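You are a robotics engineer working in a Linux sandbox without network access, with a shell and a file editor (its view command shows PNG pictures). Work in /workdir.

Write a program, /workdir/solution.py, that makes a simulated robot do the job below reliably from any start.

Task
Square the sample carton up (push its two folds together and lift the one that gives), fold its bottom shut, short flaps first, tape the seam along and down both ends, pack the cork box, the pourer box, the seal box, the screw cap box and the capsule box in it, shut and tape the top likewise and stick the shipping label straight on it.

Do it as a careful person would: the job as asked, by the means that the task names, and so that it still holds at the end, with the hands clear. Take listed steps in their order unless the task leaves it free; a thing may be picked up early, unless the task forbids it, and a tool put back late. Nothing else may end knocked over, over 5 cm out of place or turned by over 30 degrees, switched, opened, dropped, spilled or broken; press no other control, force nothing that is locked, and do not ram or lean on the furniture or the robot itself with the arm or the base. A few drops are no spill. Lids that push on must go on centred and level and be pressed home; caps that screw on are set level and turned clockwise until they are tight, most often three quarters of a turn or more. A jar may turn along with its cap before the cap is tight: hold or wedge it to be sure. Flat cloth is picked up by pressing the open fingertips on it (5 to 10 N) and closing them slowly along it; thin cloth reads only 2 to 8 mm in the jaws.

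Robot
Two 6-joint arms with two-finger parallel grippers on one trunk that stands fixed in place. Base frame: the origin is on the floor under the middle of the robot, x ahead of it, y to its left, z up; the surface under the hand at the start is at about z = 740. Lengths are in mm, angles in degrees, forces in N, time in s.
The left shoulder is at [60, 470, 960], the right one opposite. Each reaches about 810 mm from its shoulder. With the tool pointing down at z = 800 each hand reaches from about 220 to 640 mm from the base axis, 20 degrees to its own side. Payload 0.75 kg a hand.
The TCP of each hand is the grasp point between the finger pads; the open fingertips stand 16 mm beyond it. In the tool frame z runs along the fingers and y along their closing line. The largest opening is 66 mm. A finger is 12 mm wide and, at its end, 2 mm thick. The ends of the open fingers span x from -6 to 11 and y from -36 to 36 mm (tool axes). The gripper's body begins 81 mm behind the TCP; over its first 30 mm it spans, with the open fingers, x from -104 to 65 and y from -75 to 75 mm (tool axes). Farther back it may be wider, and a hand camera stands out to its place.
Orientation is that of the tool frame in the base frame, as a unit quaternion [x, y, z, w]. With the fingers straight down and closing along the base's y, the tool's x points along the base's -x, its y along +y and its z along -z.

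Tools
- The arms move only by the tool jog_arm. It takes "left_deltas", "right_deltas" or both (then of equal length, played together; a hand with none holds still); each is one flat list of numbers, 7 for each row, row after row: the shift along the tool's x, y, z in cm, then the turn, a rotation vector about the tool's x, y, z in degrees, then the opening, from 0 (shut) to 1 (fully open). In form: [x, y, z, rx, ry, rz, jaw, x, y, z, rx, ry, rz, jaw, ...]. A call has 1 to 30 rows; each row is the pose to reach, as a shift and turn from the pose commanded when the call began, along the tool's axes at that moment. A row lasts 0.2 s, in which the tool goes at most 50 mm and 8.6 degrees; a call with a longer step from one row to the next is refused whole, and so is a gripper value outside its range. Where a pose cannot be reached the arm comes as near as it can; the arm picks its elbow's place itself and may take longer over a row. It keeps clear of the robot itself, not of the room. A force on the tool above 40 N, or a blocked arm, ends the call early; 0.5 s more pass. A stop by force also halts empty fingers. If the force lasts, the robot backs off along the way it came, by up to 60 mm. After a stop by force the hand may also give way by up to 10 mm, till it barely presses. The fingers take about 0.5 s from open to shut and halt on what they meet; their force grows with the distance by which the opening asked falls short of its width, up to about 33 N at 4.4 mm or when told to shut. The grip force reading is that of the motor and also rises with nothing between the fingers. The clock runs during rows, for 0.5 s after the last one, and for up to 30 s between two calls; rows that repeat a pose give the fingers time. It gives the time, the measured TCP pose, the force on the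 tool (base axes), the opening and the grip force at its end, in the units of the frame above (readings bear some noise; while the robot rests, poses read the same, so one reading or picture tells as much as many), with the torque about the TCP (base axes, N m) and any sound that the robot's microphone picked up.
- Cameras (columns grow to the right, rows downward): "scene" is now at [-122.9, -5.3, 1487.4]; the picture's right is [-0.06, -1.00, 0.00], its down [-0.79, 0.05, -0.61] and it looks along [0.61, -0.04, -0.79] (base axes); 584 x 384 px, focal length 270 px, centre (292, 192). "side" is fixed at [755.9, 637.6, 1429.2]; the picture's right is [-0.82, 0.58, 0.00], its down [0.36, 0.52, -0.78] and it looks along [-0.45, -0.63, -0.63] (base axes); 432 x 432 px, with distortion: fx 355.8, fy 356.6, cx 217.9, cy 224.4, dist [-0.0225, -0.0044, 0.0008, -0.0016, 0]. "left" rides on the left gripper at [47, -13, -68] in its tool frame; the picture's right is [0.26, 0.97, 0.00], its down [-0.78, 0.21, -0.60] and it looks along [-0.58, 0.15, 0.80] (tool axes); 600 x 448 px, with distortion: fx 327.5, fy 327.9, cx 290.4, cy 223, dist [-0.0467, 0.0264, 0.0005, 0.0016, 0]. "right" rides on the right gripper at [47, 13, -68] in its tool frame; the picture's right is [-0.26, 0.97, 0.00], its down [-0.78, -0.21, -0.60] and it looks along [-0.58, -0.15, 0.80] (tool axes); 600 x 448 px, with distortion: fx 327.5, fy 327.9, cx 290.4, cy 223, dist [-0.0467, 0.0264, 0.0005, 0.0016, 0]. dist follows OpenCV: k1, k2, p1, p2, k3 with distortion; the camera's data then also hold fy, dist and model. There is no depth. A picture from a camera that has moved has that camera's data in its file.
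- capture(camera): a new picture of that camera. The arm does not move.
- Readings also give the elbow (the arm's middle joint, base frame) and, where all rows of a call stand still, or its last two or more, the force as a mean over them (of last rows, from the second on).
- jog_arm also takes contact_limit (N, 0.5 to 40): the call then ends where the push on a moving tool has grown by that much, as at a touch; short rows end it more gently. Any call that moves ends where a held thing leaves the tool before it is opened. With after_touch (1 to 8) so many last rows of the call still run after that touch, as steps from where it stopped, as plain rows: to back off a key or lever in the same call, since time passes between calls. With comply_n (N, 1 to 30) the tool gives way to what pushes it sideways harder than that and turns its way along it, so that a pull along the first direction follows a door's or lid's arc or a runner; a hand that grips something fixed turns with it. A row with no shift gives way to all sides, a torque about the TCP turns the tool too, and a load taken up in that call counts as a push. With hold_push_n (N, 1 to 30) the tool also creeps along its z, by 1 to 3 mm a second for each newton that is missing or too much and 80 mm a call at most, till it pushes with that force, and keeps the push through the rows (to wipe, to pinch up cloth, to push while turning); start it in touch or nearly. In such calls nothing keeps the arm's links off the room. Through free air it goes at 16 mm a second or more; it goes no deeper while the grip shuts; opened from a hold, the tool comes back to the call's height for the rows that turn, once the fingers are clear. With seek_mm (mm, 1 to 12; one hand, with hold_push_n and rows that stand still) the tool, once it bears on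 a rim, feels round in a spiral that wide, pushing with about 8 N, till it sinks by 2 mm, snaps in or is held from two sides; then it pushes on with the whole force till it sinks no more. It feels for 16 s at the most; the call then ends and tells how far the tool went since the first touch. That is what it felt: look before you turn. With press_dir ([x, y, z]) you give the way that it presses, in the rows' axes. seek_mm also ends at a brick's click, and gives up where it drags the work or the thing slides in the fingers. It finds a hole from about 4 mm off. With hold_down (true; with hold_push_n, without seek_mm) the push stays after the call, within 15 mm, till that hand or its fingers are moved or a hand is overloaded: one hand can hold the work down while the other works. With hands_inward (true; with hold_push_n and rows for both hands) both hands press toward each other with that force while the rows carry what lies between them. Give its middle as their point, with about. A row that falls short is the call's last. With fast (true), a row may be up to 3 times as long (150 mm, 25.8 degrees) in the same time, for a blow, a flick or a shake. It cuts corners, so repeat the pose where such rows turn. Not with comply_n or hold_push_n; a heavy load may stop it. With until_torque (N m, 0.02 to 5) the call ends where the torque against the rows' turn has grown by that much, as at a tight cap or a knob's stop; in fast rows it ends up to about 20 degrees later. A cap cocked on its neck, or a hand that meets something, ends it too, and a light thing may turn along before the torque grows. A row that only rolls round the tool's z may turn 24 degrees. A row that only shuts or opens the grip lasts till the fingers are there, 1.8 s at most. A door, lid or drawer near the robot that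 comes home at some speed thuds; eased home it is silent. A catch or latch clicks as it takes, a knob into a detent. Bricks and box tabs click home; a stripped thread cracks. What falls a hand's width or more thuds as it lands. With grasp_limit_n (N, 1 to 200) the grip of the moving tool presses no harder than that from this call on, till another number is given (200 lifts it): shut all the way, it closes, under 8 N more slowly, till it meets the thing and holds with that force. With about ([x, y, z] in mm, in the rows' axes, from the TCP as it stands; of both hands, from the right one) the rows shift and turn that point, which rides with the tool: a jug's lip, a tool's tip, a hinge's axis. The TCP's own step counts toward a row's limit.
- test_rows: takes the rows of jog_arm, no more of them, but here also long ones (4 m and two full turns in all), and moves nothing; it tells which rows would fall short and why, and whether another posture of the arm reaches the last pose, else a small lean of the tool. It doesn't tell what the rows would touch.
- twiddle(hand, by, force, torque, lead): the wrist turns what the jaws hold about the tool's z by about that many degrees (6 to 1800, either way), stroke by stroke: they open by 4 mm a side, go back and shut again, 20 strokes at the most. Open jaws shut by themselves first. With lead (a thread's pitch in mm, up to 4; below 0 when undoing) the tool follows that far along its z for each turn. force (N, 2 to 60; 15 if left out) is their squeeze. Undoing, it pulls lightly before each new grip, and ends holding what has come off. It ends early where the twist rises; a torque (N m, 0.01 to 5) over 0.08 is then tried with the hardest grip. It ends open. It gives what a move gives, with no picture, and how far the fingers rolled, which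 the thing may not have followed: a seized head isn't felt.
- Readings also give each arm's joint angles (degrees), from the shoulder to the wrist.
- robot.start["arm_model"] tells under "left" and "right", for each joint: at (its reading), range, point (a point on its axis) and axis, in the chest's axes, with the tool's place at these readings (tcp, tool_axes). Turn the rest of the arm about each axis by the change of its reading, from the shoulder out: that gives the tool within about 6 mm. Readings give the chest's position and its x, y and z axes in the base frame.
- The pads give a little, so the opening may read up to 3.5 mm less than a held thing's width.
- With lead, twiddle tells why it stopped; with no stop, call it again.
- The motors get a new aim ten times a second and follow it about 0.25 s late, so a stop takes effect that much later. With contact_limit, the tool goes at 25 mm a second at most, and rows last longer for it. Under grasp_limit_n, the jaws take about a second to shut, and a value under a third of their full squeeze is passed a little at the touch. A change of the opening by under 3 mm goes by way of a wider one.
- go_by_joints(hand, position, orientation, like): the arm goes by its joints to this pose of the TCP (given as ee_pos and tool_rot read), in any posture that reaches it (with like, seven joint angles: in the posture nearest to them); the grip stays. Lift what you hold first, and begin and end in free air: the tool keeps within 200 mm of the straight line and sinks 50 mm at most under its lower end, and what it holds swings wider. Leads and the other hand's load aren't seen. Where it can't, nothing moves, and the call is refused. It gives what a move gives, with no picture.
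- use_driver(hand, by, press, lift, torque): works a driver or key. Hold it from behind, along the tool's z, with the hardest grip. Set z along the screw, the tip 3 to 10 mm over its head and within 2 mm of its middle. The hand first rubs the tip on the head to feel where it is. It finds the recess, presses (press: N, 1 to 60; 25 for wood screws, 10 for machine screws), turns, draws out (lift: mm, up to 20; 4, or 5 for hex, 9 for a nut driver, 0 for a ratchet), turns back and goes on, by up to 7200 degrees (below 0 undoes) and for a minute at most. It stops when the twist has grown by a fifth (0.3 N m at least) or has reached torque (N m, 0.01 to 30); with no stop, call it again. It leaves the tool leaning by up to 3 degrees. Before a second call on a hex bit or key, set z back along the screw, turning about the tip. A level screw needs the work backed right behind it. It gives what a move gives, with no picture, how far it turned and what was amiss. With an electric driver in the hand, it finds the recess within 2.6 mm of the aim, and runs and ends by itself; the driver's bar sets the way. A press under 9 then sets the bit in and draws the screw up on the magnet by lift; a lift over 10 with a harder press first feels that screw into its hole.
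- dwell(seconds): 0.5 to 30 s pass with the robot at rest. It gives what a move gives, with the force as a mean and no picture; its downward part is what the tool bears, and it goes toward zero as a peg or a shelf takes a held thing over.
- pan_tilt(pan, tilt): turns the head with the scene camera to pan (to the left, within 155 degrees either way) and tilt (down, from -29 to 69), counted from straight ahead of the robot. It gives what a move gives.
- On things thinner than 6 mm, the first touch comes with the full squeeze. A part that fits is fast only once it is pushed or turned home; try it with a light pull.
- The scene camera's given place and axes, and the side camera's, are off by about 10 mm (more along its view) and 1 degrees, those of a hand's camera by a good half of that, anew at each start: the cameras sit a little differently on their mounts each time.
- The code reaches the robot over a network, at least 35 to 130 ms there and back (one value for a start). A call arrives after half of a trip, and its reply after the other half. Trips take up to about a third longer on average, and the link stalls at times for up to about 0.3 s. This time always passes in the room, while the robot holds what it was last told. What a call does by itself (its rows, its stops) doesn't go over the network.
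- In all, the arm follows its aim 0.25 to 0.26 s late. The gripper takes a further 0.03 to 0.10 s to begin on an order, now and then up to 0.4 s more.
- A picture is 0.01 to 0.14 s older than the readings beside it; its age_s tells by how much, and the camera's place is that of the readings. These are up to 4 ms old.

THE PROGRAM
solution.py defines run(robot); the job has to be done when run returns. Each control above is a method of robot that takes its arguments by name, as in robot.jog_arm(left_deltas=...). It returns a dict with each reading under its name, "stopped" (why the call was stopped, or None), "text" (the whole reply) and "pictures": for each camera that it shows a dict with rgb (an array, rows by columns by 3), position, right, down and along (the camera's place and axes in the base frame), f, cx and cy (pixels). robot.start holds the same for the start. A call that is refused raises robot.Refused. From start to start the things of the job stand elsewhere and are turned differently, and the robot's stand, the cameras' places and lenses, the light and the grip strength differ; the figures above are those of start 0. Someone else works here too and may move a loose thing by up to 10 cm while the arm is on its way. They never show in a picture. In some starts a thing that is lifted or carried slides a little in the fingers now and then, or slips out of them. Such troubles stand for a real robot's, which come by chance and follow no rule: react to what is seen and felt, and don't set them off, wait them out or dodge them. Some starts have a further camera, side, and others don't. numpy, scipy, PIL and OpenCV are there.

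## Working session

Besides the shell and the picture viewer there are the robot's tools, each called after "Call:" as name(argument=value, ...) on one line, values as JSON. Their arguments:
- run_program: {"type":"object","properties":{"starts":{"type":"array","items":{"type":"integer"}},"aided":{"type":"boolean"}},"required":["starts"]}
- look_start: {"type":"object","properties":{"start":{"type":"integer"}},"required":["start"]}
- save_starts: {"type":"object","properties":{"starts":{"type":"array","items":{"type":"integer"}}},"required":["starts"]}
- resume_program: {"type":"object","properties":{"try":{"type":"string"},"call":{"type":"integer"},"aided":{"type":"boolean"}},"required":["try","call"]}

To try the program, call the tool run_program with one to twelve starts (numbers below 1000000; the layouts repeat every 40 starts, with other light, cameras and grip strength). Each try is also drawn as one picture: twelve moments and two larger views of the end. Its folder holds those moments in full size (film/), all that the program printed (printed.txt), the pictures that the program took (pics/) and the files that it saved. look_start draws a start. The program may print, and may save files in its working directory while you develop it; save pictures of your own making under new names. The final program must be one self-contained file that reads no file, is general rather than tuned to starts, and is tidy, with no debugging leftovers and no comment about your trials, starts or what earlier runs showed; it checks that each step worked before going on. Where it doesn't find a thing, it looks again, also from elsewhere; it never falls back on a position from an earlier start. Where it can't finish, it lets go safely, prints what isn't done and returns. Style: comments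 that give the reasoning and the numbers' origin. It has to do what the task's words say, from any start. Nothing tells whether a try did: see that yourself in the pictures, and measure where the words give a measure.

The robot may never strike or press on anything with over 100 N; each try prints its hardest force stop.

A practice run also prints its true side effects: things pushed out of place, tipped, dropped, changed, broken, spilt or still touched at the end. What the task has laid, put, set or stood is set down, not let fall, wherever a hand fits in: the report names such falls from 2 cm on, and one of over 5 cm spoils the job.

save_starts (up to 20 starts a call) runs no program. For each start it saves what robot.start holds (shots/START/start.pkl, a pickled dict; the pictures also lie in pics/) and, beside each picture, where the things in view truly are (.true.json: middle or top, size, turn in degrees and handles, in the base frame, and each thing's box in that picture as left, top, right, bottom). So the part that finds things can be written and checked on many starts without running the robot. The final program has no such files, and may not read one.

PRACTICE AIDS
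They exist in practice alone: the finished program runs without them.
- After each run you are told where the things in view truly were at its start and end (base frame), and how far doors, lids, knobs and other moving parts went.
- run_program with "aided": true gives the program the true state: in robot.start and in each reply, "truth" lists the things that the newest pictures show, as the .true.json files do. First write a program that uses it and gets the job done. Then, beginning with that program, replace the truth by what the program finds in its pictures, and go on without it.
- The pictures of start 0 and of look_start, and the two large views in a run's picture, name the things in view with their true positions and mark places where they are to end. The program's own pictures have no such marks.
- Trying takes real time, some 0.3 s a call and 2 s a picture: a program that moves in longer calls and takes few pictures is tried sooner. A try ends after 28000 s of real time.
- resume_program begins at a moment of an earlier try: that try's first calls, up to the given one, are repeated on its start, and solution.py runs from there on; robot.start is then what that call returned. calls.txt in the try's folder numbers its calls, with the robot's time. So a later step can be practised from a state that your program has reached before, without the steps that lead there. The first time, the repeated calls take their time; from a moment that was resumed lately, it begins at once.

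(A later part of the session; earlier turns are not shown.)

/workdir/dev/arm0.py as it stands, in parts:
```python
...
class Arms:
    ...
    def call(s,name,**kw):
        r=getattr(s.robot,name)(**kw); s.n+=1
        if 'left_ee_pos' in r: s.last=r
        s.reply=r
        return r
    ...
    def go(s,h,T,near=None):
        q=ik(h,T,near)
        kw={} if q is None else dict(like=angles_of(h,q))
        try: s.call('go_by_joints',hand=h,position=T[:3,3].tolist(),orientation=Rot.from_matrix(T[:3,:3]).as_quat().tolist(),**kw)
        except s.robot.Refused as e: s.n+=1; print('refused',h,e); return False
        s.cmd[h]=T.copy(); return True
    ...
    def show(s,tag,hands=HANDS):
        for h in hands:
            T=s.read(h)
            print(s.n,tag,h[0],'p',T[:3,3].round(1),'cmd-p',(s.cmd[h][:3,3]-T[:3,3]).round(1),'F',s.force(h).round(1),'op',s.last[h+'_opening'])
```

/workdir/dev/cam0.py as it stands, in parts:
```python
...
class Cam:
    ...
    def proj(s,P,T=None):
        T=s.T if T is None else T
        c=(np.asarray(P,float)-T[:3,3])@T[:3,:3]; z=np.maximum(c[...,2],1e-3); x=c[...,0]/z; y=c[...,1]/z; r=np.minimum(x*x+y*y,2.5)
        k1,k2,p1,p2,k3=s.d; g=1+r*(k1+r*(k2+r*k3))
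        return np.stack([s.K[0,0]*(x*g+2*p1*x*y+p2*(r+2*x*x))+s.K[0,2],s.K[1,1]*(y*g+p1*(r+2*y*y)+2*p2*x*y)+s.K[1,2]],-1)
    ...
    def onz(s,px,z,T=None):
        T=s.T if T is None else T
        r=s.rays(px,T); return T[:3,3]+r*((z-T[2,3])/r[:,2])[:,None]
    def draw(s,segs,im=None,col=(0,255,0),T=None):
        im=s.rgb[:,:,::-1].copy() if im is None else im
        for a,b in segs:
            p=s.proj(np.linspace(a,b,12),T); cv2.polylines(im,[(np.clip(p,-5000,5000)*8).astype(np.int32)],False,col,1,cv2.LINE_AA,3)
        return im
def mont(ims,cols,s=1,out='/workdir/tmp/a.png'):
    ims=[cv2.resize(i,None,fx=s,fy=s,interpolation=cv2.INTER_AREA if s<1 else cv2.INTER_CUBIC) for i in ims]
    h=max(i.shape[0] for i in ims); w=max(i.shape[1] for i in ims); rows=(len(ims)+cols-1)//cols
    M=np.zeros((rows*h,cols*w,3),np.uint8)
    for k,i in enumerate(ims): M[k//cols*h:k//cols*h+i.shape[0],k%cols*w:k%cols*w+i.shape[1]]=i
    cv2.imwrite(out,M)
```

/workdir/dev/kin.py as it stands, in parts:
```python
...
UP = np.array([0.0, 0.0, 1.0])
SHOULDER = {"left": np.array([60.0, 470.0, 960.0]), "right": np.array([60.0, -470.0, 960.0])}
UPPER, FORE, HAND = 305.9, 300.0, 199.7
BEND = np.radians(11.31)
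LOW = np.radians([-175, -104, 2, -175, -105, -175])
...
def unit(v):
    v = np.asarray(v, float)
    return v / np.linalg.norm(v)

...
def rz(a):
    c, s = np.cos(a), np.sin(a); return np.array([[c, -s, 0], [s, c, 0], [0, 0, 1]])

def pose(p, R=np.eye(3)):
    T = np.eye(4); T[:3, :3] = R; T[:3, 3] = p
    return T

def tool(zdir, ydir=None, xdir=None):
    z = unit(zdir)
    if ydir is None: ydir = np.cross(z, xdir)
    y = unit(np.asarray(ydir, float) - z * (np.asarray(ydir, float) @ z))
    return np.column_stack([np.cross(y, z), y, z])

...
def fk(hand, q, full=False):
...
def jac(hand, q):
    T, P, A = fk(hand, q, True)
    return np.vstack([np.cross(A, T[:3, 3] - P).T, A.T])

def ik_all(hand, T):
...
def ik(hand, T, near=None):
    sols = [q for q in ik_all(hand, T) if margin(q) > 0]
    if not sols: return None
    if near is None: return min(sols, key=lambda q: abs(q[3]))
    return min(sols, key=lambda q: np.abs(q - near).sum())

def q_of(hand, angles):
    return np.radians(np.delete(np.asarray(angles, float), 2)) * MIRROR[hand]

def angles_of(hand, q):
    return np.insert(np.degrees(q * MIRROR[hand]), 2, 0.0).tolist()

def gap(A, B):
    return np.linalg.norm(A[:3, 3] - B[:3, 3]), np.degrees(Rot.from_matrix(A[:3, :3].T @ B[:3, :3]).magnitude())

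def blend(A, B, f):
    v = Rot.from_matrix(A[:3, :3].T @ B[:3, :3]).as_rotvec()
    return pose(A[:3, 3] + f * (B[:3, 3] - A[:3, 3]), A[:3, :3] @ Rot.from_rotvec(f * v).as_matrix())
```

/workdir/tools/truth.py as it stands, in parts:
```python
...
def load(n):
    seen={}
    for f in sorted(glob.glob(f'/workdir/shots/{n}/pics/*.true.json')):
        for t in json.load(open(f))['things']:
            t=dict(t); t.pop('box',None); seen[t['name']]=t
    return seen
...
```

View /workdir/tmp/a.png

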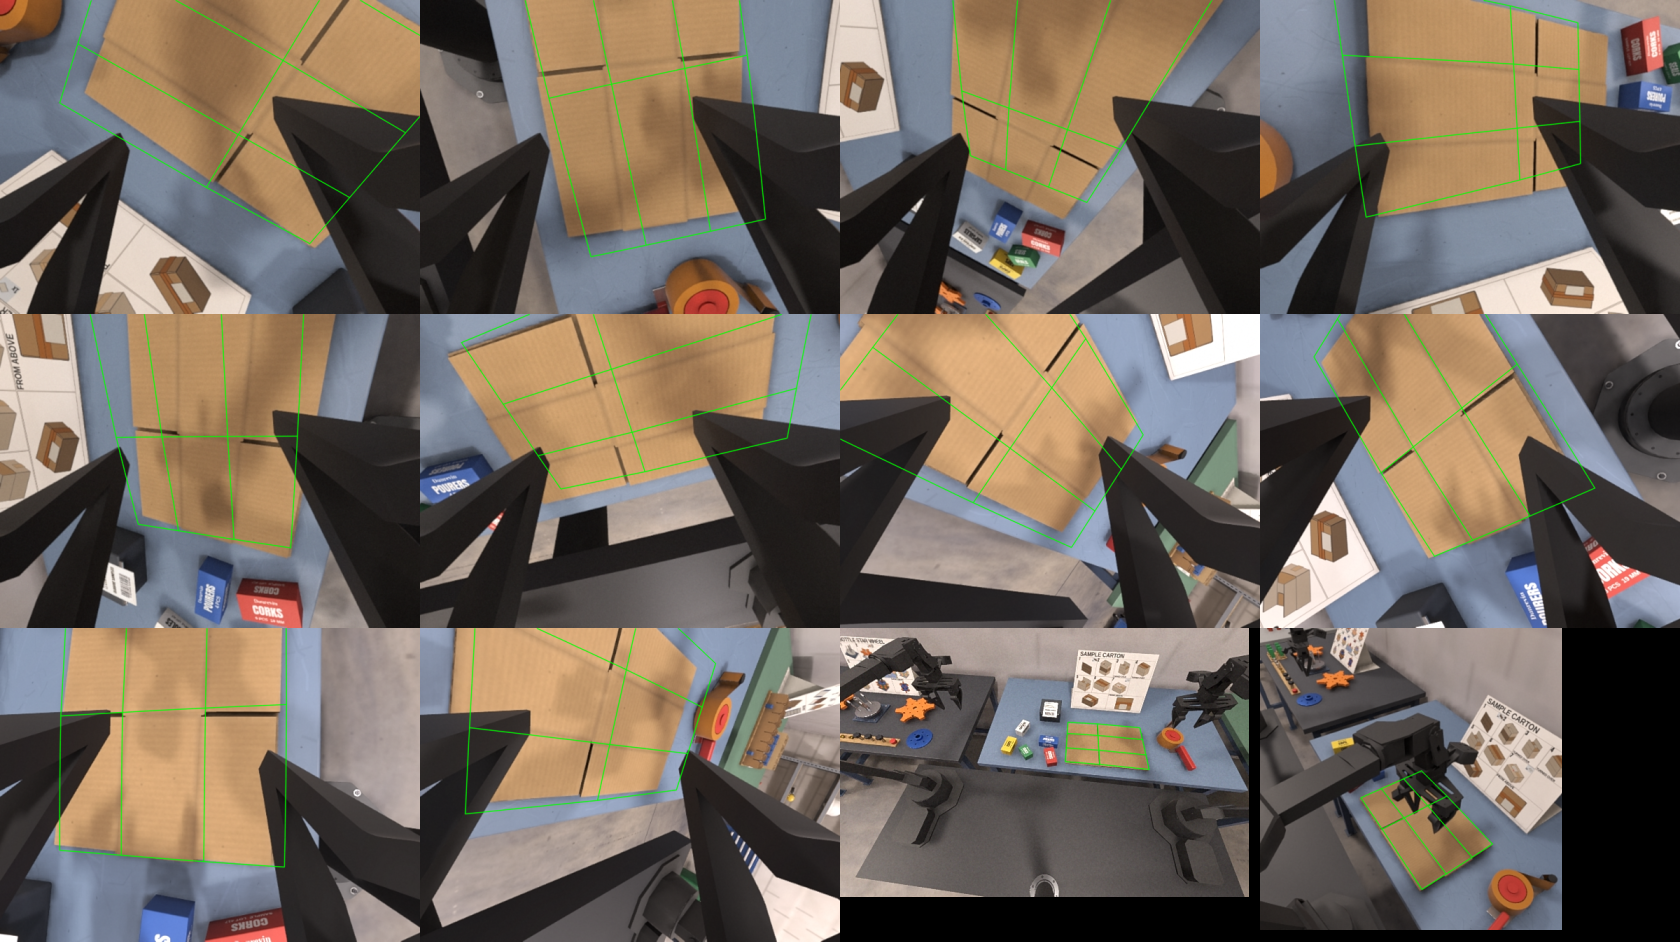

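```bash
cd /workdir; cat > tmp/pnp.py <<'E'
import pickle,sys; sys.path[:0]=['dev']
from cam0 import *
from scipy.optimize import least_squares
from scipy.ndimage import map_coordinates as mc
def perturb(T,x): return pose(T[:3,3]+x[3:6],Rot.from_rotvec(x[:3]/300).as_matrix()@T[:3,:3])
def zt(u): return np.interp(u,[-120,50,290],[747.5,753.5,753])
def solve(cam,F,dims):
    f=cv2.GaussianBlur(cam.rgb.astype(np.float32),(0,0),0.8); S=f.sum(2)+1
    br=(f[...,0]-f[...,2])/S
    brown=(br>0.1)&(S>150); blue=(br<-0.04)&(S>120)
    n,lab,st,_=cv2.connectedComponentsWithStats(brown.astype(np.uint8)); 
    keep=np.isin(lab,[i for i in range(1,n) if st[i,4]>4000 and np.median(br[lab==i])<0.24])
    k=np.ones((3,3),np.uint8)
    edge=keep&(cv2.dilate(blue.astype(np.uint8),k,iterations=3)>0)&(cv2.erode(keep.astype(np.uint8),k)==0)
    px=np.argwhere(edge)[::4,::-1].astype(float)
    dark=(cv2.morphologyEx(keep.astype(np.uint8),cv2.MORPH_CLOSE,np.ones((11,11),np.uint8))>0)&(S<130)&(cv2.morphologyEx((S<150).astype(np.uint8),cv2.MORPH_OPEN,np.ones((9,9),np.uint8))==0)
    dark&=cv2.distanceTransform(1-cv2.morphologyEx((S<150).astype(np.uint8),cv2.MORPH_OPEN,np.ones((13,13),np.uint8)),cv2.DIST_L2,3)>12
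    sp=np.argwhere(dark)[::4,::-1].astype(float)
    Fi=np.linalg.inv(F)
    def loc(p,T): return cam.onz(p,751,T)@Fi[:3,:3].T+Fi[:3,3]
    def res(x):
        T=perturb(cam.T,x); q=loc(px,T); d=np.maximum(np.abs(q[:,0]-85)-205,np.abs(q[:,1])-135)
        r=[d,x[3:]*1.0,x[:3]*0.1]
        if len(sp): r.append(loc(sp,T)[:,0]-50)
        return np.concatenate(r)
    x=np.zeros(6)
    for fs in(20,6,2): x=least_squares(res,x,loss='cauchy',f_scale=fs).x
    T=perturb(cam.T,x)
    W=lambda u,v,dz=0:F[:3,:3]@np.array([u,v,0])+F[:3,3]+[0,0,zt(u)+dz]
    # name,a,b,kind
    E=[]
    for s in(-1,1):
        E+=[('longedge',W(56,s*dims['le']),W(282,s*dims['le']),'e'),('slot',W(50,s*58),W(50,s*126),'d'),('lc',W(60,s*50.5),W(280,s*50.5),'d'),('sc',W(-110,s*47),W(40,s*47),'d')]
        E+=[('Af',W(-120+dims['a'],s*56),W(-120+dims['a'],s*126),'e'),('Cf',W(290-dims['c'],s*56),W(290-dims['c'],s*126),'e')]
    E+=[('mid',W(50,-42),W(50,42),'d')]
    logS=np.log(cv2.GaussianBlur(S,(0,0),1.0))
    for rng in(8,4):
        obs=[]
        for name,a,b,kind in E:
            P=np.linspace(a,b,int(np.linalg.norm(b-a)/6)); p=cam.proj(P,T); t=cam.proj(P+unit(b-a),T)-p; t/=np.linalg.norm(t,axis=1)[:,None]; nn=t[:,::-1]*[1,-1]
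            if kind=='e':
                c=cam.proj(W(85,0),T); nn*=np.sign(((p-c)*nn).sum(1))[:,None]
            o=np.arange(-rng-6,rng+6.1,0.5)
            for i in range(len(P)):
                if not(12<p[i,0]<588 and 12<p[i,1]<436): continue
                g=p[i]+o[:,None]*nn[i]
                def prof(im): return np.mean([mc(im,(g+j*t[i])[:,::-1].T,order=1) for j in(-3,-1.5,0,1.5,3)],0)
                B=prof(br); Ls=prof(logS)
                if kind=='e':
                    if not(B[0]>0.1 and B[-1]<-0.02 and Ls[-1]>4.7): continue
                    D=prof(f[...,0]); sc=-np.gradient(D)
                else:
                    if not(B[0]>0.1 and B[-1]>0.1 and min(Ls[0],Ls[-1])>5.2): continue
                    sc=np.zeros_like(Ls); sc[12:-12]=(Ls[:-24]+Ls[24:])/2-Ls[12:-12]
                j=12+np.argmax(sc[12:-12])
                if sc[j]<0.02: continue
                w=np.maximum(sc[j-4:j+5]-0.5*sc[j],0); obs.append((name,P[i],p[i]+nn[i]*(o[j-4:j+5]@w/w.sum()),nn[i]))
        P=np.array([o[1] for o in obs]); q=np.array([o[2] for o in obs]); N=np.array([o[3] for o in obs])
        r=least_squares(lambda x:np.r_[((cam.proj(P,perturb(cam.T,x))-q)*N).sum(1),x[3:]*0.03],x,loss='soft_l1',f_scale=0.5); x=r.x; T=perturb(cam.T,x)
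    return T,obs,np.sqrt(np.mean(r.fun[:-3]**2)),np.sqrt(np.diag(np.linalg.inv(r.jac.T@r.jac))),[(a,b) for _,a,b,_ in E]
if __name__=='__main__':
  np.set_printoptions(precision=1,suppress=True,linewidth=200)
  for run,c in(('004_start8',(445,-165)),('004_start26',(428,-140.5))):
    L=pickle.load(open(f'runs/{run}/log.pkl','rb'))[:48]
    F=pose([*c,0],rz(-np.pi/2)); out=[]; ims=[]
    for d in L:
        cam=Cam(d['pic']); T,obs,rms,sd,segs=solve(cam,F,dict(le=135,a=2,c=2)); h=d['pic']['cam']
        q=q_of(h,d[h+'_joint angles']); Tr=fk(h,q); Tt=T@np.linalg.inv(cam.T)@Tr
        e=np.degrees(Rot.from_matrix(Tt[:3,:3]@Tr[:3,:3].T).as_rotvec())
        qt=min(ik_all(h,Tt),key=lambda a:np.abs(a-q).sum())
        if run=='004_start8': print(h[0],np.degrees(q).round(),'dp',Tt[:3,3]-Tr[:3,3],'dr',e,'dq',np.degrees(qt-q),'%.2f'%rms,len(obs),'%.1f'%sd[3:].max())
        out.append(dict(h=h,q=q,T=T,Tr=Tr,Tt=Tt,obs=obs,cam=cam,rms=rms,cmd=d['cmd'][h])); ims.append(cam.draw(segs,T=T))
    pickle.dump(out,open(f'tmp/{run}.pkl','wb'))
  mont(ims[::4],4,0.6)
E
python3 tmp/pnp.py
```

```text
r [ 32.  42.  47.  -7. 112. -11.] dp [4.7 6.3 3.6] dr [-5.4 -1.3  3.4] dq [ 2.5  3.9 -6.8 -6.2  4.5 -2.2] 0.93 152 2.9
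r [ 20.  -3. 112.  26.  58.  95.] dp [ 0.7  3.9 -5.3] dr [-6.4 -2.8  5.6] dq [ 3.6  1.2 -1.9 -7.5  0.2  0.5] 0.54 187 1.4
r [  10.  -13.  123.   11.   51. -112.] dp [-1.7 -4.1 -2.8] dr [-5.9 -1.7  5.6] dq [ 2.1 -0.3  0.5 -6.  -0.6 -1.6] 0.42 199 1.0
r [ -5.  38.  60.  26. 114. -19.] dp [-4.5  1.5 -7.1] dr [-4.8 -0.2  4.3] dq [ 2.4 -0.2  0.3 -5.6 -0.1 -1.5] 0.77 186 1.3
r [ 51.   2. 108. -26.  72. -38.] dp [ 6.8  1.5 10. ] dr [-3.6 -3.8  6. ] dq [ 1.9 -0.6  0.4 -5.6 -0.3 -2.2] 0.47 185 1.1
r [  25.   40.   41.    2.  102. -152.] dp [-1.  -2.   4.7] dr [-5.3 -3.9  2.5] dq [ 2.3 -1.8  2.3 -6.6 -1.7 -1.2] 0.43 178 1.4
r [ -6.  -1. 113.  27.  72. -61.] dp [-7.  -5.5 -5.5] dr [-5.3  0.1  5.9] dq [ 2.1 -0.1 -0.2 -5.9  0.6 -1.5] 0.56 196 1.0
r [ 42.  43.  45. -18. 115. -49.] dp [-0.4 -0.2  7.4] dr [-3.5 -3.3  3.3] dq [ 2.  -1.4  2.1 -5.2 -1.2 -1.2] 0.43 195 1.3
r [ 61.  31.  74. -30. 103. -28.] dp [ 3.4  4.8 13.6] dr [-2.6 -3.6  5.2] dq [ 2.1 -0.7  0.3 -5.6 -0.2 -2.2] 0.48 202 1.3
r [ 33.  22.  80. -15.  87. -51.] dp [ 3.6 -0.6  6. ] dr [-4.5 -2.6  5. ] dq [ 2.1 -0.3  0.5 -5.6 -0.3 -1.6] 0.47 187 1.2
r [30. 31. 60.  9. 94. 95.] dp [ 5.4  5.1 -5.3] dr [-5.6 -2.9  3.7] dq [ 2.7  2.6 -3.9 -6.4  1.8 -0.7] 0.61 192 1.5
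r [ 41. -19. 141.  -8.  26. 128.] dp [4.  9.2 6.7] dr [-4.6 -3.6  6.7] dq [ 2.4  1.  -2.2 -5.4  1.5 -2. ] 0.54 191 1.1
r [ 23.  43.  43.   0. 117. -47.] dp [-3.9 -0.1  2.5] dr [-4.7 -2.7  2.9] dq [ 2.4 -1.9  3.  -5.7 -1.7 -0.9] 0.77 176 1.3Traceback (most recent call last):
  File "/workdir/tmp/pnp.py", line 67, in <module>
    cam=Cam(d['pic']); T,obs,rms,sd,segs=solve(cam,F,dict(le=135,a=2,c=2)); h=d['pic']['cam']
                                         ~~~~~^^^^^^^^^^^^^^^^^^^^^^^^^^^^
  File "/workdir/tmp/pnp.py", line 59, in solve
    r=least_squares(lambda x:np.r_[((cam.proj(P,perturb(cam.T,x))-q)*N).sum(1),x[3:]*0.03],x,loss='soft_l1',f_scale=0.5); x=r.x; T=perturb(cam.T,x)
    return func(*args, **kwargs)
    vector_fun = VectorFunction(
        fun_wrapped,
    ...<6 lines>...
        workers=workers
    )
    self._update_fun()
    ~~~~~~~~~~~~~~~~^^
    self.f = self.fun_wrapped(xp_copy(self.x))
             ~~~~~~~~~~~~~~~~^^^^^^^^^^^^^^^^^
    return np.atleast_1d(self.fun(x))
                         ~~~~~~~~^^^
    return self.f(x, *self.args, **self.kwargs)
           ~~~~~~^^^^^^^^^^^^^^^^^^^^^^^^^^^^^^
  File "/workdir/tmp/pnp.py", line 59, in <lambda>
    r=least_squares(lambda x:np.r_[((cam.proj(P,perturb(cam.T,x))-q)*N).sum(1),x[3:]*0.03],x,loss='soft_l1',f_scale=0.5); x=r.x; T=perturb(cam.T,x)
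                                     ~~~~~~~~^^^^^^^^^^^^^^^^^^^^
  File "/workdir/dev/cam0.py", line 10, in proj
    c=(np.asarray(P,float)-T[:3,3])@T[:3,:3]; z=np.maximum(c[...,2],1e-3); x=c[...,0]/z; y=c[...,1]/z; r=np.minimum(x*x+y*y,2.5)
       ~~~~~~~~~~~~~~~~~~~^~~~~~~~
ValueError: operands could not be broadcast together with shapes (0,) (3,) 
```

```bash
cd /workdir; cat > tmp/ba.py <<'E'
import pickle,sys; sys.path[:0]=['dev','tmp']
from pnp import *
np.set_printoptions(precision=2,suppress=True,linewidth=200)
def grav(h,q):
    T,P,A=fk(h,q,True); s,e,w=P[0],P[2],P[3]; z=T[:3,2]
    m=[(0.8,(s+e)/2+0.2*(e-s),1),(0.32,e+0.4*(w-e),2),(0.41,e+0.85*(w-e),3),(0.12,w+40*z,4),(0.55,w+105*z+5*T[:3,0],5)]
    return np.array([sum(np.cross(c-P[j],[0,0,-9.81*mm])@A[j]/1000 for mm,c,k in m if k>=j) for j in range(6)])
def model(o,x,lvl):
    g=o['g']; dq=x[:6].copy()
    if lvl>=1: dq=dq+x[12:18]*g/np.array([1,5,3,.5,.5,.1])
    if lvl>=2: dq=dq+x[18:24]*np.tanh(g/0.03)+x[24:30]*o['dir']
    if lvl>=3: dq=dq+x[30:36]*(o['q']-[0,.5,1.3,0,1.2,0])
    return fk(o['h'],o['q']+np.radians(dq))@pose(x[6:9],Rot.from_rotvec(np.radians(x[9:12])).as_matrix())@o['M']
def fit(O,lvl,x0=None):
    def res(x):
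        r=[]
        for o in O: r.append(((o['cam'].proj(o['P'],model(o,x,lvl))-o['p'])*o['N']).sum(1))
        return np.concatenate(r+[x*0.3])
    r=least_squares(res,np.zeros(36) if x0 is None else x0,loss='soft_l1',f_scale=1.0)
    return r.x,np.median(np.abs(r.fun[:-36]))*1.48
def pack(o): o['P'],o['p'],o['N']=(np.array([a[k] for a in o['obs']]) for k in(1,2,3))
if __name__=='__main__':
  ALL={}
  for run,c in(('004_start8',(445,-165)),('004_start26',(428,-140.5))):
    L=pickle.load(open(f'runs/{run}/log.pkl','rb'))[:48]; F=pose([*c,0],rz(-np.pi/2))
    for h in('right','left'):
        O=[]; prev=None
        for d in L:
            if d['pic']['cam']!=h: continue
            cam=Cam(d['pic']); q=q_of(h,d[h+'_joint angles']); Tr=pose(d[h+'_ee_pos'],Rot.from_quat(d[h+'_tool_rot']).as_matrix())
            o=dict(h=h,q=q,cam=cam,M=np.linalg.inv(fk(h,q))@cam.T,g=grav(h,q),dir=np.zeros(6) if prev is None else np.sign(q-prev),T0=cam.T.copy()); prev=q; O.append(o)
            try: o['T'],o['obs'],o['rms'],o['sd'],_=solve(cam,F,dict(le=135,a=2,c=2)); pack(o)
            except Exception: o['rms']=9
        x,_=fit([o for o in O if o['rms']<0.8 and len(o['obs'])>100],0)
        for o in O:
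            o['cam'].T=model(o,x,0)
            try: o['T'],o['obs'],o['rms'],o['sd'],_=solve(o['cam'],F,dict(le=135,a=2,c=2)); pack(o)
            except Exception: o['rms']=9
        O=[o for o in O if o['rms']<1.2]; ALL[run,h]=O
        print(run,h,len(O),'single rms',np.median([o['rms'] for o in O]))
        for lvl in range(4):
            x,rms=fit(O,lvl,x); print(lvl,'rms %.2f'%rms,*[x[i:i+6] for i in range(0,[12,18,30,36][lvl],6)])
  pickle.dump(ALL,open('tmp/all.pkl','wb'))
  acc={}
  for O in ALL.values():
    for o in O:
        for (name,P,p,N) in o['obs']:
            acc.setdefault(name,[]).append(((p-o['cam'].proj(P,o['T']))@N))
  print({k:round(float(np.median(v)),2) for k,v in acc.items()})
E
time python3 tmp/ba.py
```

```text
004_start8 right 23 single rms 0.576632863909682
0 rms 0.77 [ 2.34  0.14 -0.35 -6.02 -0.03 -0.72] [ 1.65  3.24  0.13 -0.08 -0.03 -0.7 ]
1 rms 0.74 [ 2.33  0.34 -0.52 -6.02 -0.11 -0.71] [ 1.88  3.29 -0.49 -0.06 -0.12 -0.69] [ 0.   -0.05  0.15 -0.08 -0.2   0.81]
2 rms 0.72 [ 2.33  0.19 -0.22 -6.02 -0.14 -0.71] [ 1.85  3.37 -0.49 -0.03 -0.14 -0.68] [ 0.   -0.09  0.11 -0.18 -0.18 12.75] [ 0.    0.19 -0.22  0.05 -0.02 -3.72] [ 0.    0.01 -0.02  0.02 -0.02 -0.04]
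3 rms 0.71 [ 2.33 -0.33 -0.07 -6.03 -0.06 -0.7 ] [ 1.95  3.36 -0.58 -0.06 -0.13 -0.69] [ 0.    0.68 -0.19  0.07 -0.32  9.42] [-0.   -0.33 -0.07  0.04 -0.01 -2.67] [ 0.02  0.   -0.05  0.04 -0.01 -0.02] [ 0.   -0.88 -0.08  0.19 -0.25 -0.01]
004_start8 left 22 single rms 0.6668968497556753
0 rms 0.85 [ 0.84 -0.35  0.45 -3.26 -1.66  0.11] [ 0.02  6.62 -6.75 -0.18 -0.38  0.11]
1 rms 0.78 [ 0.83 -1.43  1.12 -3.23 -1.76  0.08] [-0.02  6.41 -5.31 -0.23 -0.39  0.08] [-0.    0.46 -0.24  0.1   0.01  0.18]
2 rms 0.80 [ 0.83 -0.67  0.56 -3.24 -1.75  0.09] [ 0.05  6.47 -5.28 -0.22 -0.41  0.09] [-0.    0.4  -0.24  0.11 -0.01 18.58] [-0.   -0.67  0.56  0.    0.01 -5.91] [ 0.    0.    0.    0.02  0.02 -0.03]
3 rms 0.76 [ 1.53  0.14  0.19 -3.22 -1.39  0.09] [-0.77  6.43 -1.83 -0.21 -0.43  0.04] [ 0.   -1.15  0.78  0.01  0.06 16.32] [ 0.    0.14  0.19  0.02  0.   -5.19] [-0.01  0.02  0.01 -0.    0.02 -0.02] [ 0.65  1.76  0.48 -0.12  0.36  0.03]
004_start26 right 24 single rms 0.6866366043835039
0 rms 1.59 [-1.22 -0.84 -0.25  1.24  3.25 -0.34] [ 4.5  -3.4   5.22  0.11  0.06 -0.31]
1 rms 1.16 [-1.31  2.14 -0.22  1.38  3.88 -0.4 ] [ 4.92 -2.74  0.43  0.28 -0.04 -0.35] [-0.   -1.06 -1.29 -0.78 -0.22  0.43]
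2 rms 1.12 [-1.34  1.17 -0.6   1.41  3.72 -0.41] [ 4.99 -2.75 -0.75  0.29 -0.06 -0.37] [-0.   -1.12 -0.31 -1.01 -0.43 24.82] [-0.    1.16 -0.6   0.07 -0.03 -7.74] [-0.14  0.02 -0.01 -0.08 -0.02 -0.1 ]
3 rms 1.05 [-0.98  0.94 -0.84  1.46  3.53 -0.5 ] [ 6.47 -2.77 -3.66  0.32 -0.17 -0.4 ] [ 0.   -0.49  0.16  0.64 -0.66  0.65] [-0.    0.94 -0.84 -0.   -0.04 -0.46] [-0.03  0.03 -0.02  0.    0.03 -0.17] [-0.71 -1.05 -0.26  1.49 -0.29  0.07]
004_start26 left 23 single rms 0.6329172242620468
0 rms 1.00 [-1.17  0.14  0.44  3.02 -2.06  1.7 ] [ 7.37  0.24  0.26  0.23 -0.16  1.68]
1 rms 1.00 [-1.18 -0.16  0.51  3.04 -2.12  1.68] [ 7.61  0.09  0.99  0.2  -0.22  1.67] [-0.    0.09  0.09  0.05  0.06  0.72]
2 rms 1.00 [-1.19 -0.02  0.24  3.05 -2.09  1.68] [ 7.81  0.18  0.87  0.23 -0.27  1.66] [-0.    0.06  0.04  0.05 -0.01  7.37] [-0.   -0.02  0.24  0.02  0.04 -2.07] [ 0.01  0.01  0.02  0.02  0.02 -0.01]
3 rms 0.99 [-0.96 -0.76  0.62  3.04 -1.9   1.68] [ 7.78  0.14  1.33  0.23 -0.33  1.66] [ 0.    1.01 -0.63 -0.07 -0.01  6.01] [ 0.   -0.76  0.62  0.03  0.06 -1.6 ] [ 0.01 -0.    0.01  0.03  0.02 -0.03] [ 0.21 -0.38  0.23 -0.08  0.15  0.04]
{'slot': 0.13, 'lc': -0.02, 'sc': 0.05, 'longedge': 0.38, 'Af': -0.19, 'Cf': -0.64, 'mid': 0.39}
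real	0m24.162s
user	0m31.090s
sys	0m0.416s
```

```bash
cd /workdir; cat > tmp/stiff.py <<'E'
import pickle,sys; sys.path[:0]=['dev','tmp']
from kin import *
np.set_printoptions(precision=3,suppress=True,linewidth=200)
def feats(h,q):
    T,P,A=fk(h,q,True); s,e,w=P[0],P[2],P[3]
    G=lambda v,j0:np.array([np.cross(v,[0,0,-1.])@A[j] if j<=j0 else 0 for j in range(6)])
    up=unit(e-s); n=np.cross(A[1],up); fo=unit(w-e)
    return np.array([G(up,1),G(n,1),G(fo,2),G(T[:3,2],4),G(T[:3,0],5)]).T
if __name__=='__main__':
  for run in('004_start8','004_start26'):
    L=pickle.load(open(f'runs/{run}/log.pkl','rb'))[:48]
    X=[];Y=[];E=[]
    for d in L:
        h=d['pic']['cam']; q=q_of(h,d[h+'_joint angles']); Tr=pose(d[h+'_ee_pos'],Rot.from_quat(d[h+'_tool_rot']).as_matrix()); q=ik(h,Tr,q); qc=ik(h,d['cmd'][h],q)
        J=jac(h,q); tau=J[:3].T@d[h+'_mean force']/1000+J[3:].T@d[h+'_wrist_torque']
        X.append(np.hstack([np.diag(qc-q),feats(h,q)])); Y.append(-tau)
    X=np.array(X);Y=np.array(Y)
    c=np.linalg.lstsq(X.reshape(-1,11),Y.ravel(),rcond=None)[0]; print(c, (X@c-Y).std(0))
    G=X[:,:,6:]@c[6:]
    for j in range(6):
        a=np.abs(Y[:,j]); print(j,'fric',np.percentile(a,[10,50,90]),'vs g',np.polyfit(np.abs(G[:,j]),a,1) if j else '', np.abs(G[:,j]).max())
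E
python3 tmp/stiff.py
```

```text
[ -41.728    4.794  264.38    -9.983 -152.652    7.486   -1.832   -1.837    2.067   -0.38     0.117] [0.877 0.772 1.646 0.182 1.881 0.063]
0 fric [0.111 0.646 1.441] vs g  0.0
1 fric [0.135 0.798 1.778] vs g [ 1.735 -0.12 ] 1.0754399763818878
2 fric [1.074 2.28  3.419] vs g [ 1.832 -1.178] 2.1792512634743653
3 fric [0.025 0.12  0.29 ] vs g [0.782 0.062] 0.2288466231891537
4 fric [0.929 1.667 2.955] vs g [4.229 1.388] 0.2105346078114687
5 fric [0.01  0.044 0.082] vs g [0.317 0.034] 0.07710649535086177
[  14.691    1.437  298.58    20.629 -203.397    6.87    -2.208   -1.854    2.195    0.256   -0.217] [1.016 0.717 1.389 0.245 1.822 0.087]
0 fric [0.13  0.624 1.56 ] vs g  0.0
1 fric [0.114 0.517 1.621] vs g [0.835 0.246] 0.9712699312166232
2 fric [1.257 2.519 3.355] vs g [ 1.645 -1.148] 2.4630574850307165
3 fric [0.018 0.141 0.374] vs g [-0.593  0.229] 0.27484073049581315
4 fric [0.788 2.003 2.889] vs g [4.914 1.533] 0.2696020356863601
5 fric [0.016 0.046 0.077] vs g [0.085 0.041] 0.14305701846213653
```

```bash
cd /workdir; cat > tmp/stiff2.py <<'E'
from stiff import *
import matplotlib; matplotlib.use('Agg'); import matplotlib.pyplot as plt
fig,ax=plt.subplots(2,6,figsize=(18,6))
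for run in('004_start8','004_start26'):
    L=pickle.load(open(f'runs/{run}/log.pkl','rb'))[:48]; R=[]
    for d in L:
        h=d['pic']['cam']; q=q_of(h,d[h+'_joint angles']); qc=ik(h,d['cmd'][h],q)
        J=jac(h,q); tau=J[:3].T@d[h+'_mean force']/1000+J[3:].T@d[h+'_wrist_torque']
        R.append([np.degrees(qc-q),tau,feats(h,q)@[2.5,0,2.5,0.6,0]])
    R=np.array(R)
    for j in range(6): ax[0,j].plot(R[:,0,j],R[:,1,j],'.'); ax[1,j].scatter(R[:,2,j],R[:,0,j],s=8)
plt.tight_layout(); plt.savefig('tmp/a.png',dpi=80)
E
PYTHONPATH=tmp python3 tmp/stiff2.py
```

```text
Traceback (most recent call last):
  File "/workdir/tmp/stiff2.py", line 2, in <module>
    import matplotlib; matplotlib.use('Agg'); import matplotlib.pyplot as plt
    ^^^^^^^^^^^^^^^^^
ModuleNotFoundError: No module named 'matplotlib'
```

View /workdir/tmp/a.png

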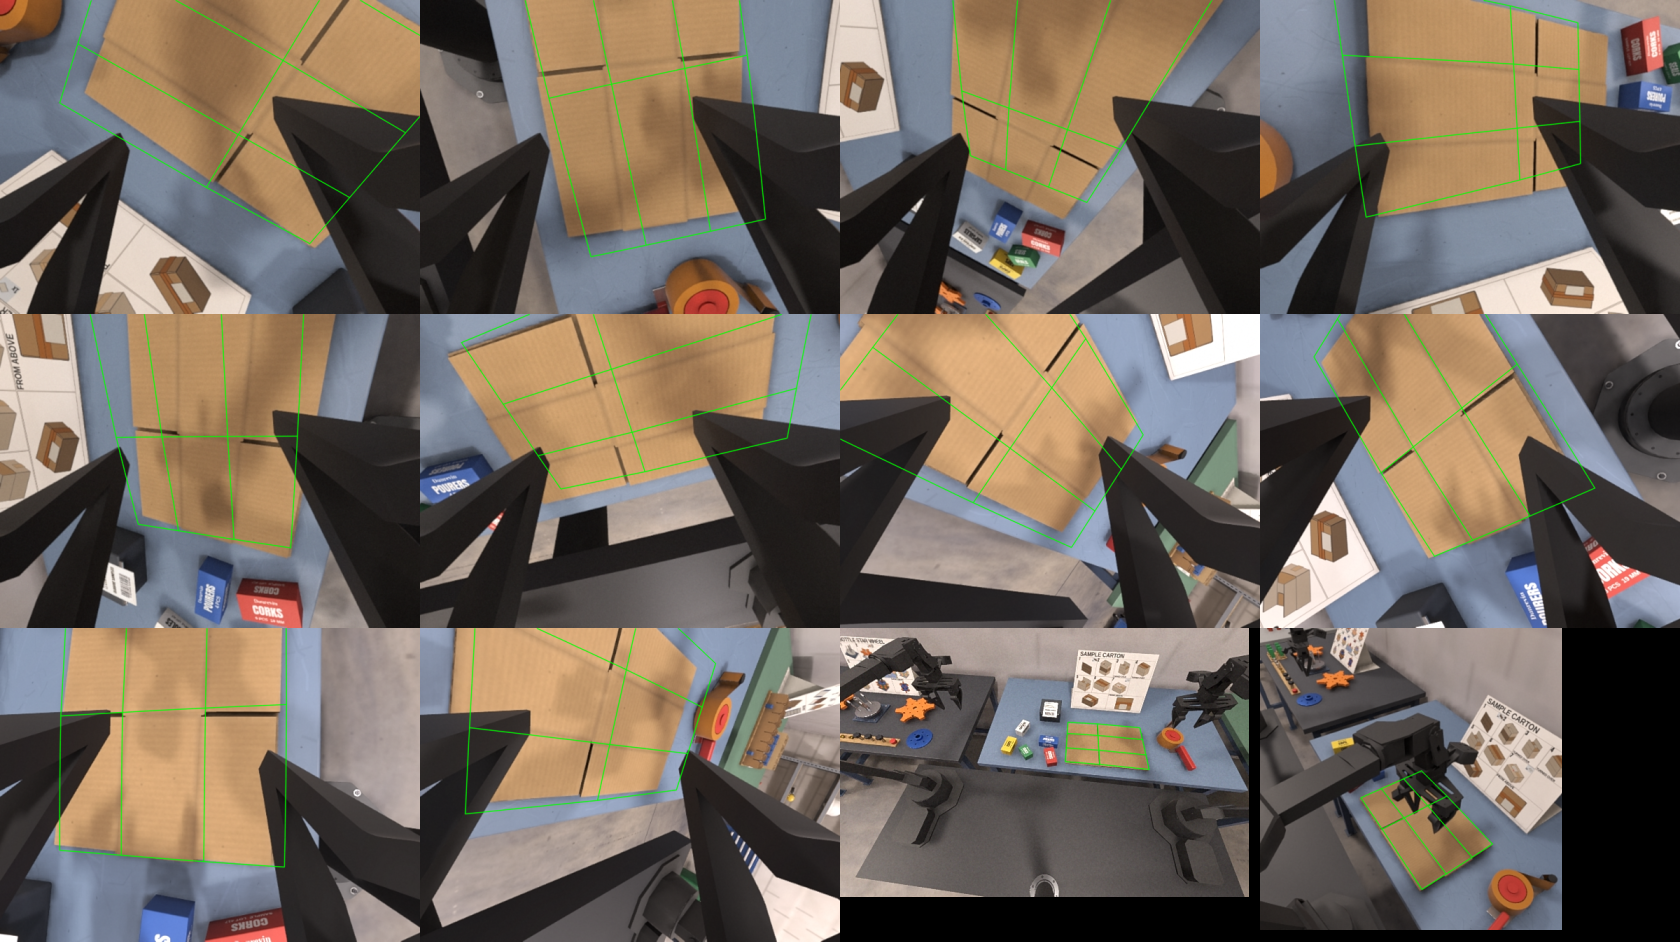

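```bash
cd /workdir; cat > tmp/stiff2.py <<'E'
from stiff import *
for run in('004_start8','004_start26'):
  L=pickle.load(open(f'runs/{run}/log.pkl','rb'))[:48]
  for mode in('tcp','tcp+t','wrist'):
    X=[];Y=[]
    for d in L:
        h=d['pic']['cam']; q=q_of(h,d[h+'_joint angles']); qc=ik(h,d['cmd'][h],q)
        T,P,A=fk(h,q,True); at=P[3] if mode=='wrist' else T[:3,3]
        tau=np.cross(A,at-P)@d[h+'_mean force']/1000+(A@d[h+'_wrist_torque'] if mode=='tcp+t' else 0)
        X.append(np.hstack([np.diag(qc-q)[:,:3],feats(h,q)[:,:4]])[:3]); Y.append(-tau[:3])
    X=np.array(X);Y=np.array(Y)
    c=np.linalg.lstsq(X.reshape(-1,7),Y.ravel(),rcond=None)[0]; print(mode,c,(X@c-Y).std(0),Y.std(0))
  # direct: e = -g/k - sign*(f0+f1*|g|)
  R=[];prev={}
  for d in L:
        h=d['pic']['cam']; q=q_of(h,d[h+'_joint angles']); qc=ik(h,d['cmd'][h],q)
        if h in prev: R.append((np.degrees(qc-q),feats(h,q),np.degrees(qc-prev[h])))
        prev[h]=qc
  for j in range(6):
        e=np.array([r[0][j] for r in R]); f=np.array([r[1][j] for r in R]); dq=np.array([r[2][j] for r in R]); s=np.sign(dq)[:,None]; ok=np.abs(dq)>3
        X=np.hstack([f,s]); c=np.linalg.lstsq(X[ok],e[ok],rcond=1e-6)[0]; g=np.abs(f@c[:5])[:,None]
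        X=np.hstack([f,s,s*g]); c=np.linalg.lstsq(X[ok],e[ok],rcond=1e-6)[0]
        print(j,c,(X@c-e)[ok].std().round(2),e.std().round(2))
E
PYTHONPATH=tmp python3 tmp/stiff2.py
```

```text
tcp [-47.232   0.553 301.204  -2.012  -1.668   1.882   0.079] [0.942 0.864 1.568] [0.947 0.91  2.608]
tcp+t [-30.708   7.618 288.466  -1.76   -1.575   1.806   0.023] [0.88  0.802 1.47 ] [0.881 0.853 2.476]
wrist [  6.349 128.843  87.657   1.9     0.477   0.541   0.267] [0.125 0.288 0.453] [0.126 1.761 0.769]
0 [0.   0.   0.   0.   0.   0.08 0.  ] 0.11 0.14
1 [-0.863  0.003 -0.685 -0.192  0.064  0.26   0.42 ] 0.09 0.74
2 [ 0.     0.    -0.346 -0.057 -0.087  0.165  0.536] 0.16 0.39
3 [ 0.    -0.     0.    -0.727  0.163  0.116 -0.26 ] 0.22 0.35
4 [ 0.    -0.     0.    -0.292  0.151  0.128 -0.095] 0.14 0.21
5 [ 0.     0.     0.    -0.    -0.089  0.103  1.88 ] 0.21 0.29
tcp [  9.54    0.681 315.975  -2.018  -1.419   1.653   0.564] [1.085 0.8   1.431] [1.085 0.799 2.647]
tcp+t [ 21.4     6.525 304.254  -1.793  -1.354   1.594   0.541] [1.014 0.74  1.348] [1.015 0.727 2.533]
wrist [ 29.673 127.808  92.202   1.922   0.59    0.524   0.27 ] [0.145 0.326 0.513] [0.155 1.693 0.826]
0 [0.    0.    0.    0.    0.    0.061 0.   ] 0.09 0.11
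1 [-0.742 -0.058 -0.761 -0.081  0.008  0.203  0.449] 0.11 0.7
2 [ 0.    -0.    -0.307 -0.194 -0.012  0.286  0.166] 0.18 0.39
3 [ 0.    -0.     0.    -0.401  0.062  0.058  0.32 ] 0.23 0.33
4 [ 0.    -0.     0.    -0.04   0.003  0.161 -3.586] 0.18 0.22
5 [ 0.     0.     0.     0.     0.055  0.195 -2.124] 0.26 0.3
```

```bash
cd /workdir
sed -i 's/UPPER, FORE, HAND = 305.9, 300.0, 199.7/UPPER, FORE, HAND = 305.85, 300.0, 199.7/; s/BEND = np.radians(11.31)/BEND = np.radians(11.23)/' dev/kin.py
cat > dev/arms.py <<'E'
from kin import *

HANDS = ("left", "right")
STIFF = np.array([90.0, 128.0, 90.0, 20.0, 25.0, 10.0])
RUB = np.radians([0.08, 0.23, 0.22, 0.12, 0.13, 0.12])

class Stuck(Exception):
    pass

def sag(hand, q):
    T, P, A = fk(hand, q, True)
    lever = lambda v, j: np.cross(v, UP) @ A[j]
    up, fore, z = unit(P[2] - P[0]), unit(P[3] - P[2]), T[:3, 2]
    return np.radians([0, 0.81 * lever(up, 1) + 0.72 * lever(fore, 1) + 0.14 * lever(z, 1),
                       0.33 * lever(fore, 2) + 0.15 * lever(z, 2), 0.5 * lever(z, 3), 0.2 * lever(z, 4), 0])

class Arms:
    def __init__(self, robot):
        self.robot, self.last, self.calls = robot, robot.start, 0
        self.offset = {h: np.zeros(6) for h in HANDS}
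        self.goal = {h: self.joints(h) for h in HANDS}
        self.sent = {h: fk(h, self.goal[h]) for h in HANDS}
        self.way = {h: np.zeros(6) for h in HANDS}
        self.trim = {h: np.zeros(6) for h in HANDS}
        self.load = {h: None for h in HANDS}
        self.jaw = {h: 1.0 for h in HANDS}

    def call(self, name, **kw):
        self.calls += 1
        reply = getattr(self.robot, name)(**kw)
        if "left_ee_pos" in reply:
            self.last = reply
        return reply

    def read_joints(self, h):
        q = q_of(h, self.last[h + "_joint angles"])
        err = np.r_[self.last[h + "_ee_pos"] - fk(h, q)[:3, 3], 0, 0, 0]
        J = jac(h, q) * np.array([1, 1, 1, 500, 500, 500])[:, None]
        return q + np.linalg.solve(J.T @ J + 2e4 * np.eye(6), J.T @ err)

    def joints(self, h):
        return self.read_joints(h) + self.offset[h]

    def tcp(self, h):
        return fk(h, self.joints(h))

    def want(self, h):
        return fk(h, self.goal[h])

    def opening(self, h):
        return self.last[h + "_opening"]

    def command(self, h, q, way):
        bend = sag(h, q)
        if self.load[h] is not None:
            weight, at = self.load[h]
            force = np.array([0, 0, weight])
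            bend = bend + jac(h, q).T @ np.r_[force, np.cross(fk(h, q)[:3, :3] @ at, force) / 1] * 1e-3 / STIFF * 0 + (
                jac(h, q)[:3].T @ force + jac(h, q)[3:].T @ np.cross(fk(h, q)[:3, :3] @ at, force)) * 1e-3 / STIFF
        return fk(h, q - self.offset[h] + self.trim[h] + bend + way * (RUB + 0.42 * np.abs(bend)))

    def play(self, paths, jaws=None, hold=0, **opts):
        """paths: hand -> list of true joint vectors, one per row."""
        jaws = jaws or {}
        n = max([len(p) for p in paths.values()] + [1]) + hold
        hands = [h for h in HANDS if h in paths or h in jaws]
        rows = {h: [] for h in hands}
        prev = {h: (self.goal[h], self.way[h], self.sent[h]) for h in hands}
        for i in range(n):
            new = {}
            for h in hands:
                path = paths.get(h) or [self.goal[h]]
                q = path[min(i, len(path) - 1)]
                way = np.clip(prev[h][1] + (q - prev[h][0]) / np.radians(0.12), -1, 1)
                new[h] = (q, way, self.command(h, q, way))
            parts = max(int(np.ceil(max(d / 48, a / 8.3, 1e-6))) for d, a in (gap(prev[h][2], new[h][2]) for h in hands))
            for h in hands:
                jaw = jaws.get(h, self.jaw[h])
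                jaw = jaw if np.isscalar(jaw) else jaw[min(i, len(jaw) - 1)]
                for k in range(1, parts + 1):
                    f = k / parts
                    rows[h].append((prev[h][0] + f * (new[h][0] - prev[h][0]), new[h][1], blend(prev[h][2], new[h][2], f), jaw))
            prev = new
        for a in range(0, len(rows[hands[0]]), 30):
            kw = {}
            for h in hands:
                base, flat = np.linalg.inv(self.sent[h]), []
                for _, _, T, jaw in rows[h][a:a + 30]:
                    D = base @ T
                    flat += [*(D[:3, 3] / 10), *np.degrees(Rot.from_matrix(D[:3, :3]).as_rotvec()), jaw]
                kw[h + "_deltas"] = [float(x) for x in flat]
            reply = self.call("jog_arm", **kw, **opts)
            for h in hands:
                self.goal[h], self.way[h], self.sent[h], self.jaw[h] = rows[h][a:a + 30][-1]
            self.report(reply)
            if reply["stopped"]:
                for h in hands:
                    self.goal[h], self.sent[h] = self.joints(h), fk(h, self.read_joints(h))
                return reply["stopped"]

    def report(self, reply):
        extra = [l for l in reply["text"].split("\n") if not l.startswith(("t:", "left_", "right_", "chest", "head"))]
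        if extra or reply["stopped"]:
            print("call", self.calls, reply["stopped"], extra)

    def line(self, ways, step=25.0, deg=7.0):
        """ways: hand -> list of poses (equal lengths)."""
        paths = {h: [] for h in ways}
        prev = {h: self.want(h) for h in ways}
        q = {h: self.goal[h] for h in ways}
        for i in range(len(next(iter(ways.values())))):
            n = max(int(np.ceil(max(d / step, a / deg, 1e-3))) for d, a in (gap(prev[h], ways[h][i]) for h in ways))
            for h in ways:
                for k in range(1, n + 1):
                    T = blend(prev[h], ways[h][i], k / n)
                    nxt = ik(h, T, q[h])
                    if nxt is None or np.abs(nxt - q[h]).max() > 0.7:
                        raise Stuck(f"the {h} hand cannot reach {T[:3, 3].round()} {np.degrees(q[h]).round()}")
                    q[h] = nxt
                    paths[h].append(nxt)
                prev[h] = ways[h][i]
        return paths

    def move(self, step=25.0, deg=7.0, jaws=None, hold=0, opts={}, **ways):
        ways = {h: [w] if np.ndim(w) == 2 else list(w) for h, w in ways.items()}
        return self.play(self.line(ways, step, deg) if ways else {}, jaws, hold, **opts)

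    def grip(self, hold=3, opts={}, **jaws):
        return self.play({}, jaws, hold, **opts)

    def jump(self, h, T, near=None):
        q = ik(h, T, near)
        if q is None:
            raise Stuck(f"the {h} hand cannot reach {T[:3, 3].round()}")
        way = np.sign(q - self.goal[h])
        C = self.command(h, q, way)
        self.call("go_by_joints", hand=h, position=C[:3, 3].tolist(), like=angles_of(h, q - self.offset[h]),
                  orientation=Rot.from_matrix(C[:3, :3]).as_quat().tolist())
        self.goal[h], self.way[h], self.sent[h] = q, way, C

    def settle(self, *hands, tol=1.0):
        for _ in range(3):
            off = [h for h in hands if gap(self.tcp(h), self.want(h))[0] > tol]
            if not off:
                return
            for h in off:
                self.trim[h] = self.trim[h] + 0.8 * (self.goal[h] - self.joints(h))
            self.play({h: [self.goal[h]] for h in off}, hold=1)
E
cat > dev/dbg.py <<'E'
"""development helpers: logging, checkpoints"""
import pickle, glob, os, time
from arms import *
np.set_printoptions(precision=1,suppress=True,linewidth=220)
CAL={8:{'right':([2.34,.14,-.35,-6.02,-.03,-.72],[1.65,3.24,.13,-.08,-.03,-.7]),'left':([.84,-.35,.45,-3.26,-1.66,.11],[.02,6.62,-6.75,-.18,-.38,.11])}}
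LOG=[]
def hard_cal(A,n):
    for h in HANDS: A.offset[h]=np.radians(CAL[n][h][0]); A.goal[h]=A.joints(h)
def shot(A,cam,tag=''):
    r=A.call('capture',camera=cam); p=r['pictures'][cam]
    LOG.append(dict(n=A.calls,tag=tag,cam=cam,pic=p,q={h:A.joints(h) for h in HANDS},truth=r.get('truth'),op={h:A.opening(h) for h in HANDS}))
    pickle.dump(LOG,open('log.pkl','wb'))
    return r
def show(A,tag,hands=HANDS):
    print(A.calls,tag,*[f"{h[0]} {A.tcp(h)[:3,3]} err {A.tcp(h)[:3,3]-A.want(h)[:3,3]} {gap(A.tcp(h),A.want(h))[1]:.1f}d F {np.array(A.last[h+'_force'])} op {A.opening(h)};" for h in hands])
def truth(r,short=True):
    out=[]
    for t in r.get('truth') or []:
        n=t['name']
        if n=='sample carton': out.insert(0,f"C {t['centre']} yaw {t['yaw']} tilt {t['tilt']}")
        elif 'now' in t: out.append(''.join(w[0] for w in n.split()[2:])+f"={t['now']:.0f}")
        elif not short and 'centre' in t: out.append(f"{n} {t['centre']} {t['yaw']} {t.get('tilt')}")
    return ' '.join(out)
def look(A,tag,cams=('side',),short=True):
    for c in cams: r=shot(A,c,tag); print(A.calls,tag,c,truth(r,short))
def save(obj,name,A=None):
    A=A or obj; robot,last=A.robot,A.last; A.robot=None
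    os.makedirs('/workdir/ck',exist_ok=True); run=os.path.basename(os.getcwd())
    pickle.dump(obj,open(f'/workdir/ck/{run}_{name}.pkl','wb')); A.robot=robot
    print('CHECKPOINT',run,name,'call',A.calls,'t',last['t'])
def load(robot,name):
    A=pickle.load(open(f'/workdir/ck/{name}.pkl','rb')); A.robot=robot
    if 'left_ee_pos' in robot.start: A.last=robot.start
    return A
E
cat > solution.py <<'E'
import sys; sys.path.insert(0,'/workdir/dev')
from dbg import *
def run(robot):
    A=Arms(robot); hard_cal(A,8)
    W=lambda u,v,z: np.array([445+v,-165-u,740+z])
    tip=lambda p,R: pose(np.array(p)-16*R[:,2],R)
    RL=tool([0.25,-0.55,-1],[1,0,0]); RR=tool([0,0.5,-1],[-1,0,0])
    for h,R in (('left',RL),('right',RR)):
        for s in (1,-1): print(h,s,[np.degrees(q).round() for q in ik_all(h,tip(W(-130 if h=='left' else 300,0,3),R@np.diag([s,s,1])))])
    RL=tool([0,-0.6,-1],[1,0,0])
    A.jump('left',tip(W(-140,0,120),RL)); A.jump('right',tip(W(305,0,120),RR)); show(A,'above')
    A.move(left=tip(W(-136,0,30),RL),right=tip(W(305,0,30),RR),jaws={'left':0.5,'right':0.5}); show(A,'low')
    A.settle('left','right'); show(A,'settled')
    for z in (12,8,4,0):
        A.move(left=tip(W(-136,0,z+4),RL),right=tip(W(305,0,z+4),RR),step=8); show(A,'z%d'%z)
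    look(A,'down',('side','left','right'))
    A.move(left=tip(W(-122,0,5),RL),right=tip(W(284,0,5),RR),step=5); show(A,'pushed')
    look(A,'pushed',('side','right'))
    save(A,'pushed')
    for th in (10,20,35,50,70,90):
        t=np.radians(th)
        A.move(right=tip(W(120+160*np.cos(t)+4*np.sin(t),0,5+160*np.sin(t)),RR),step=10); show(A,'th%d'%th)
        look(A,'th%d'%th)
    save(A,'up')
    A.move(right=tip(W(220,0,165),RR),step=15); A.call('dwell',seconds=2); look(A,'released',('side','scene'))
E
```

```text
(no output)
```

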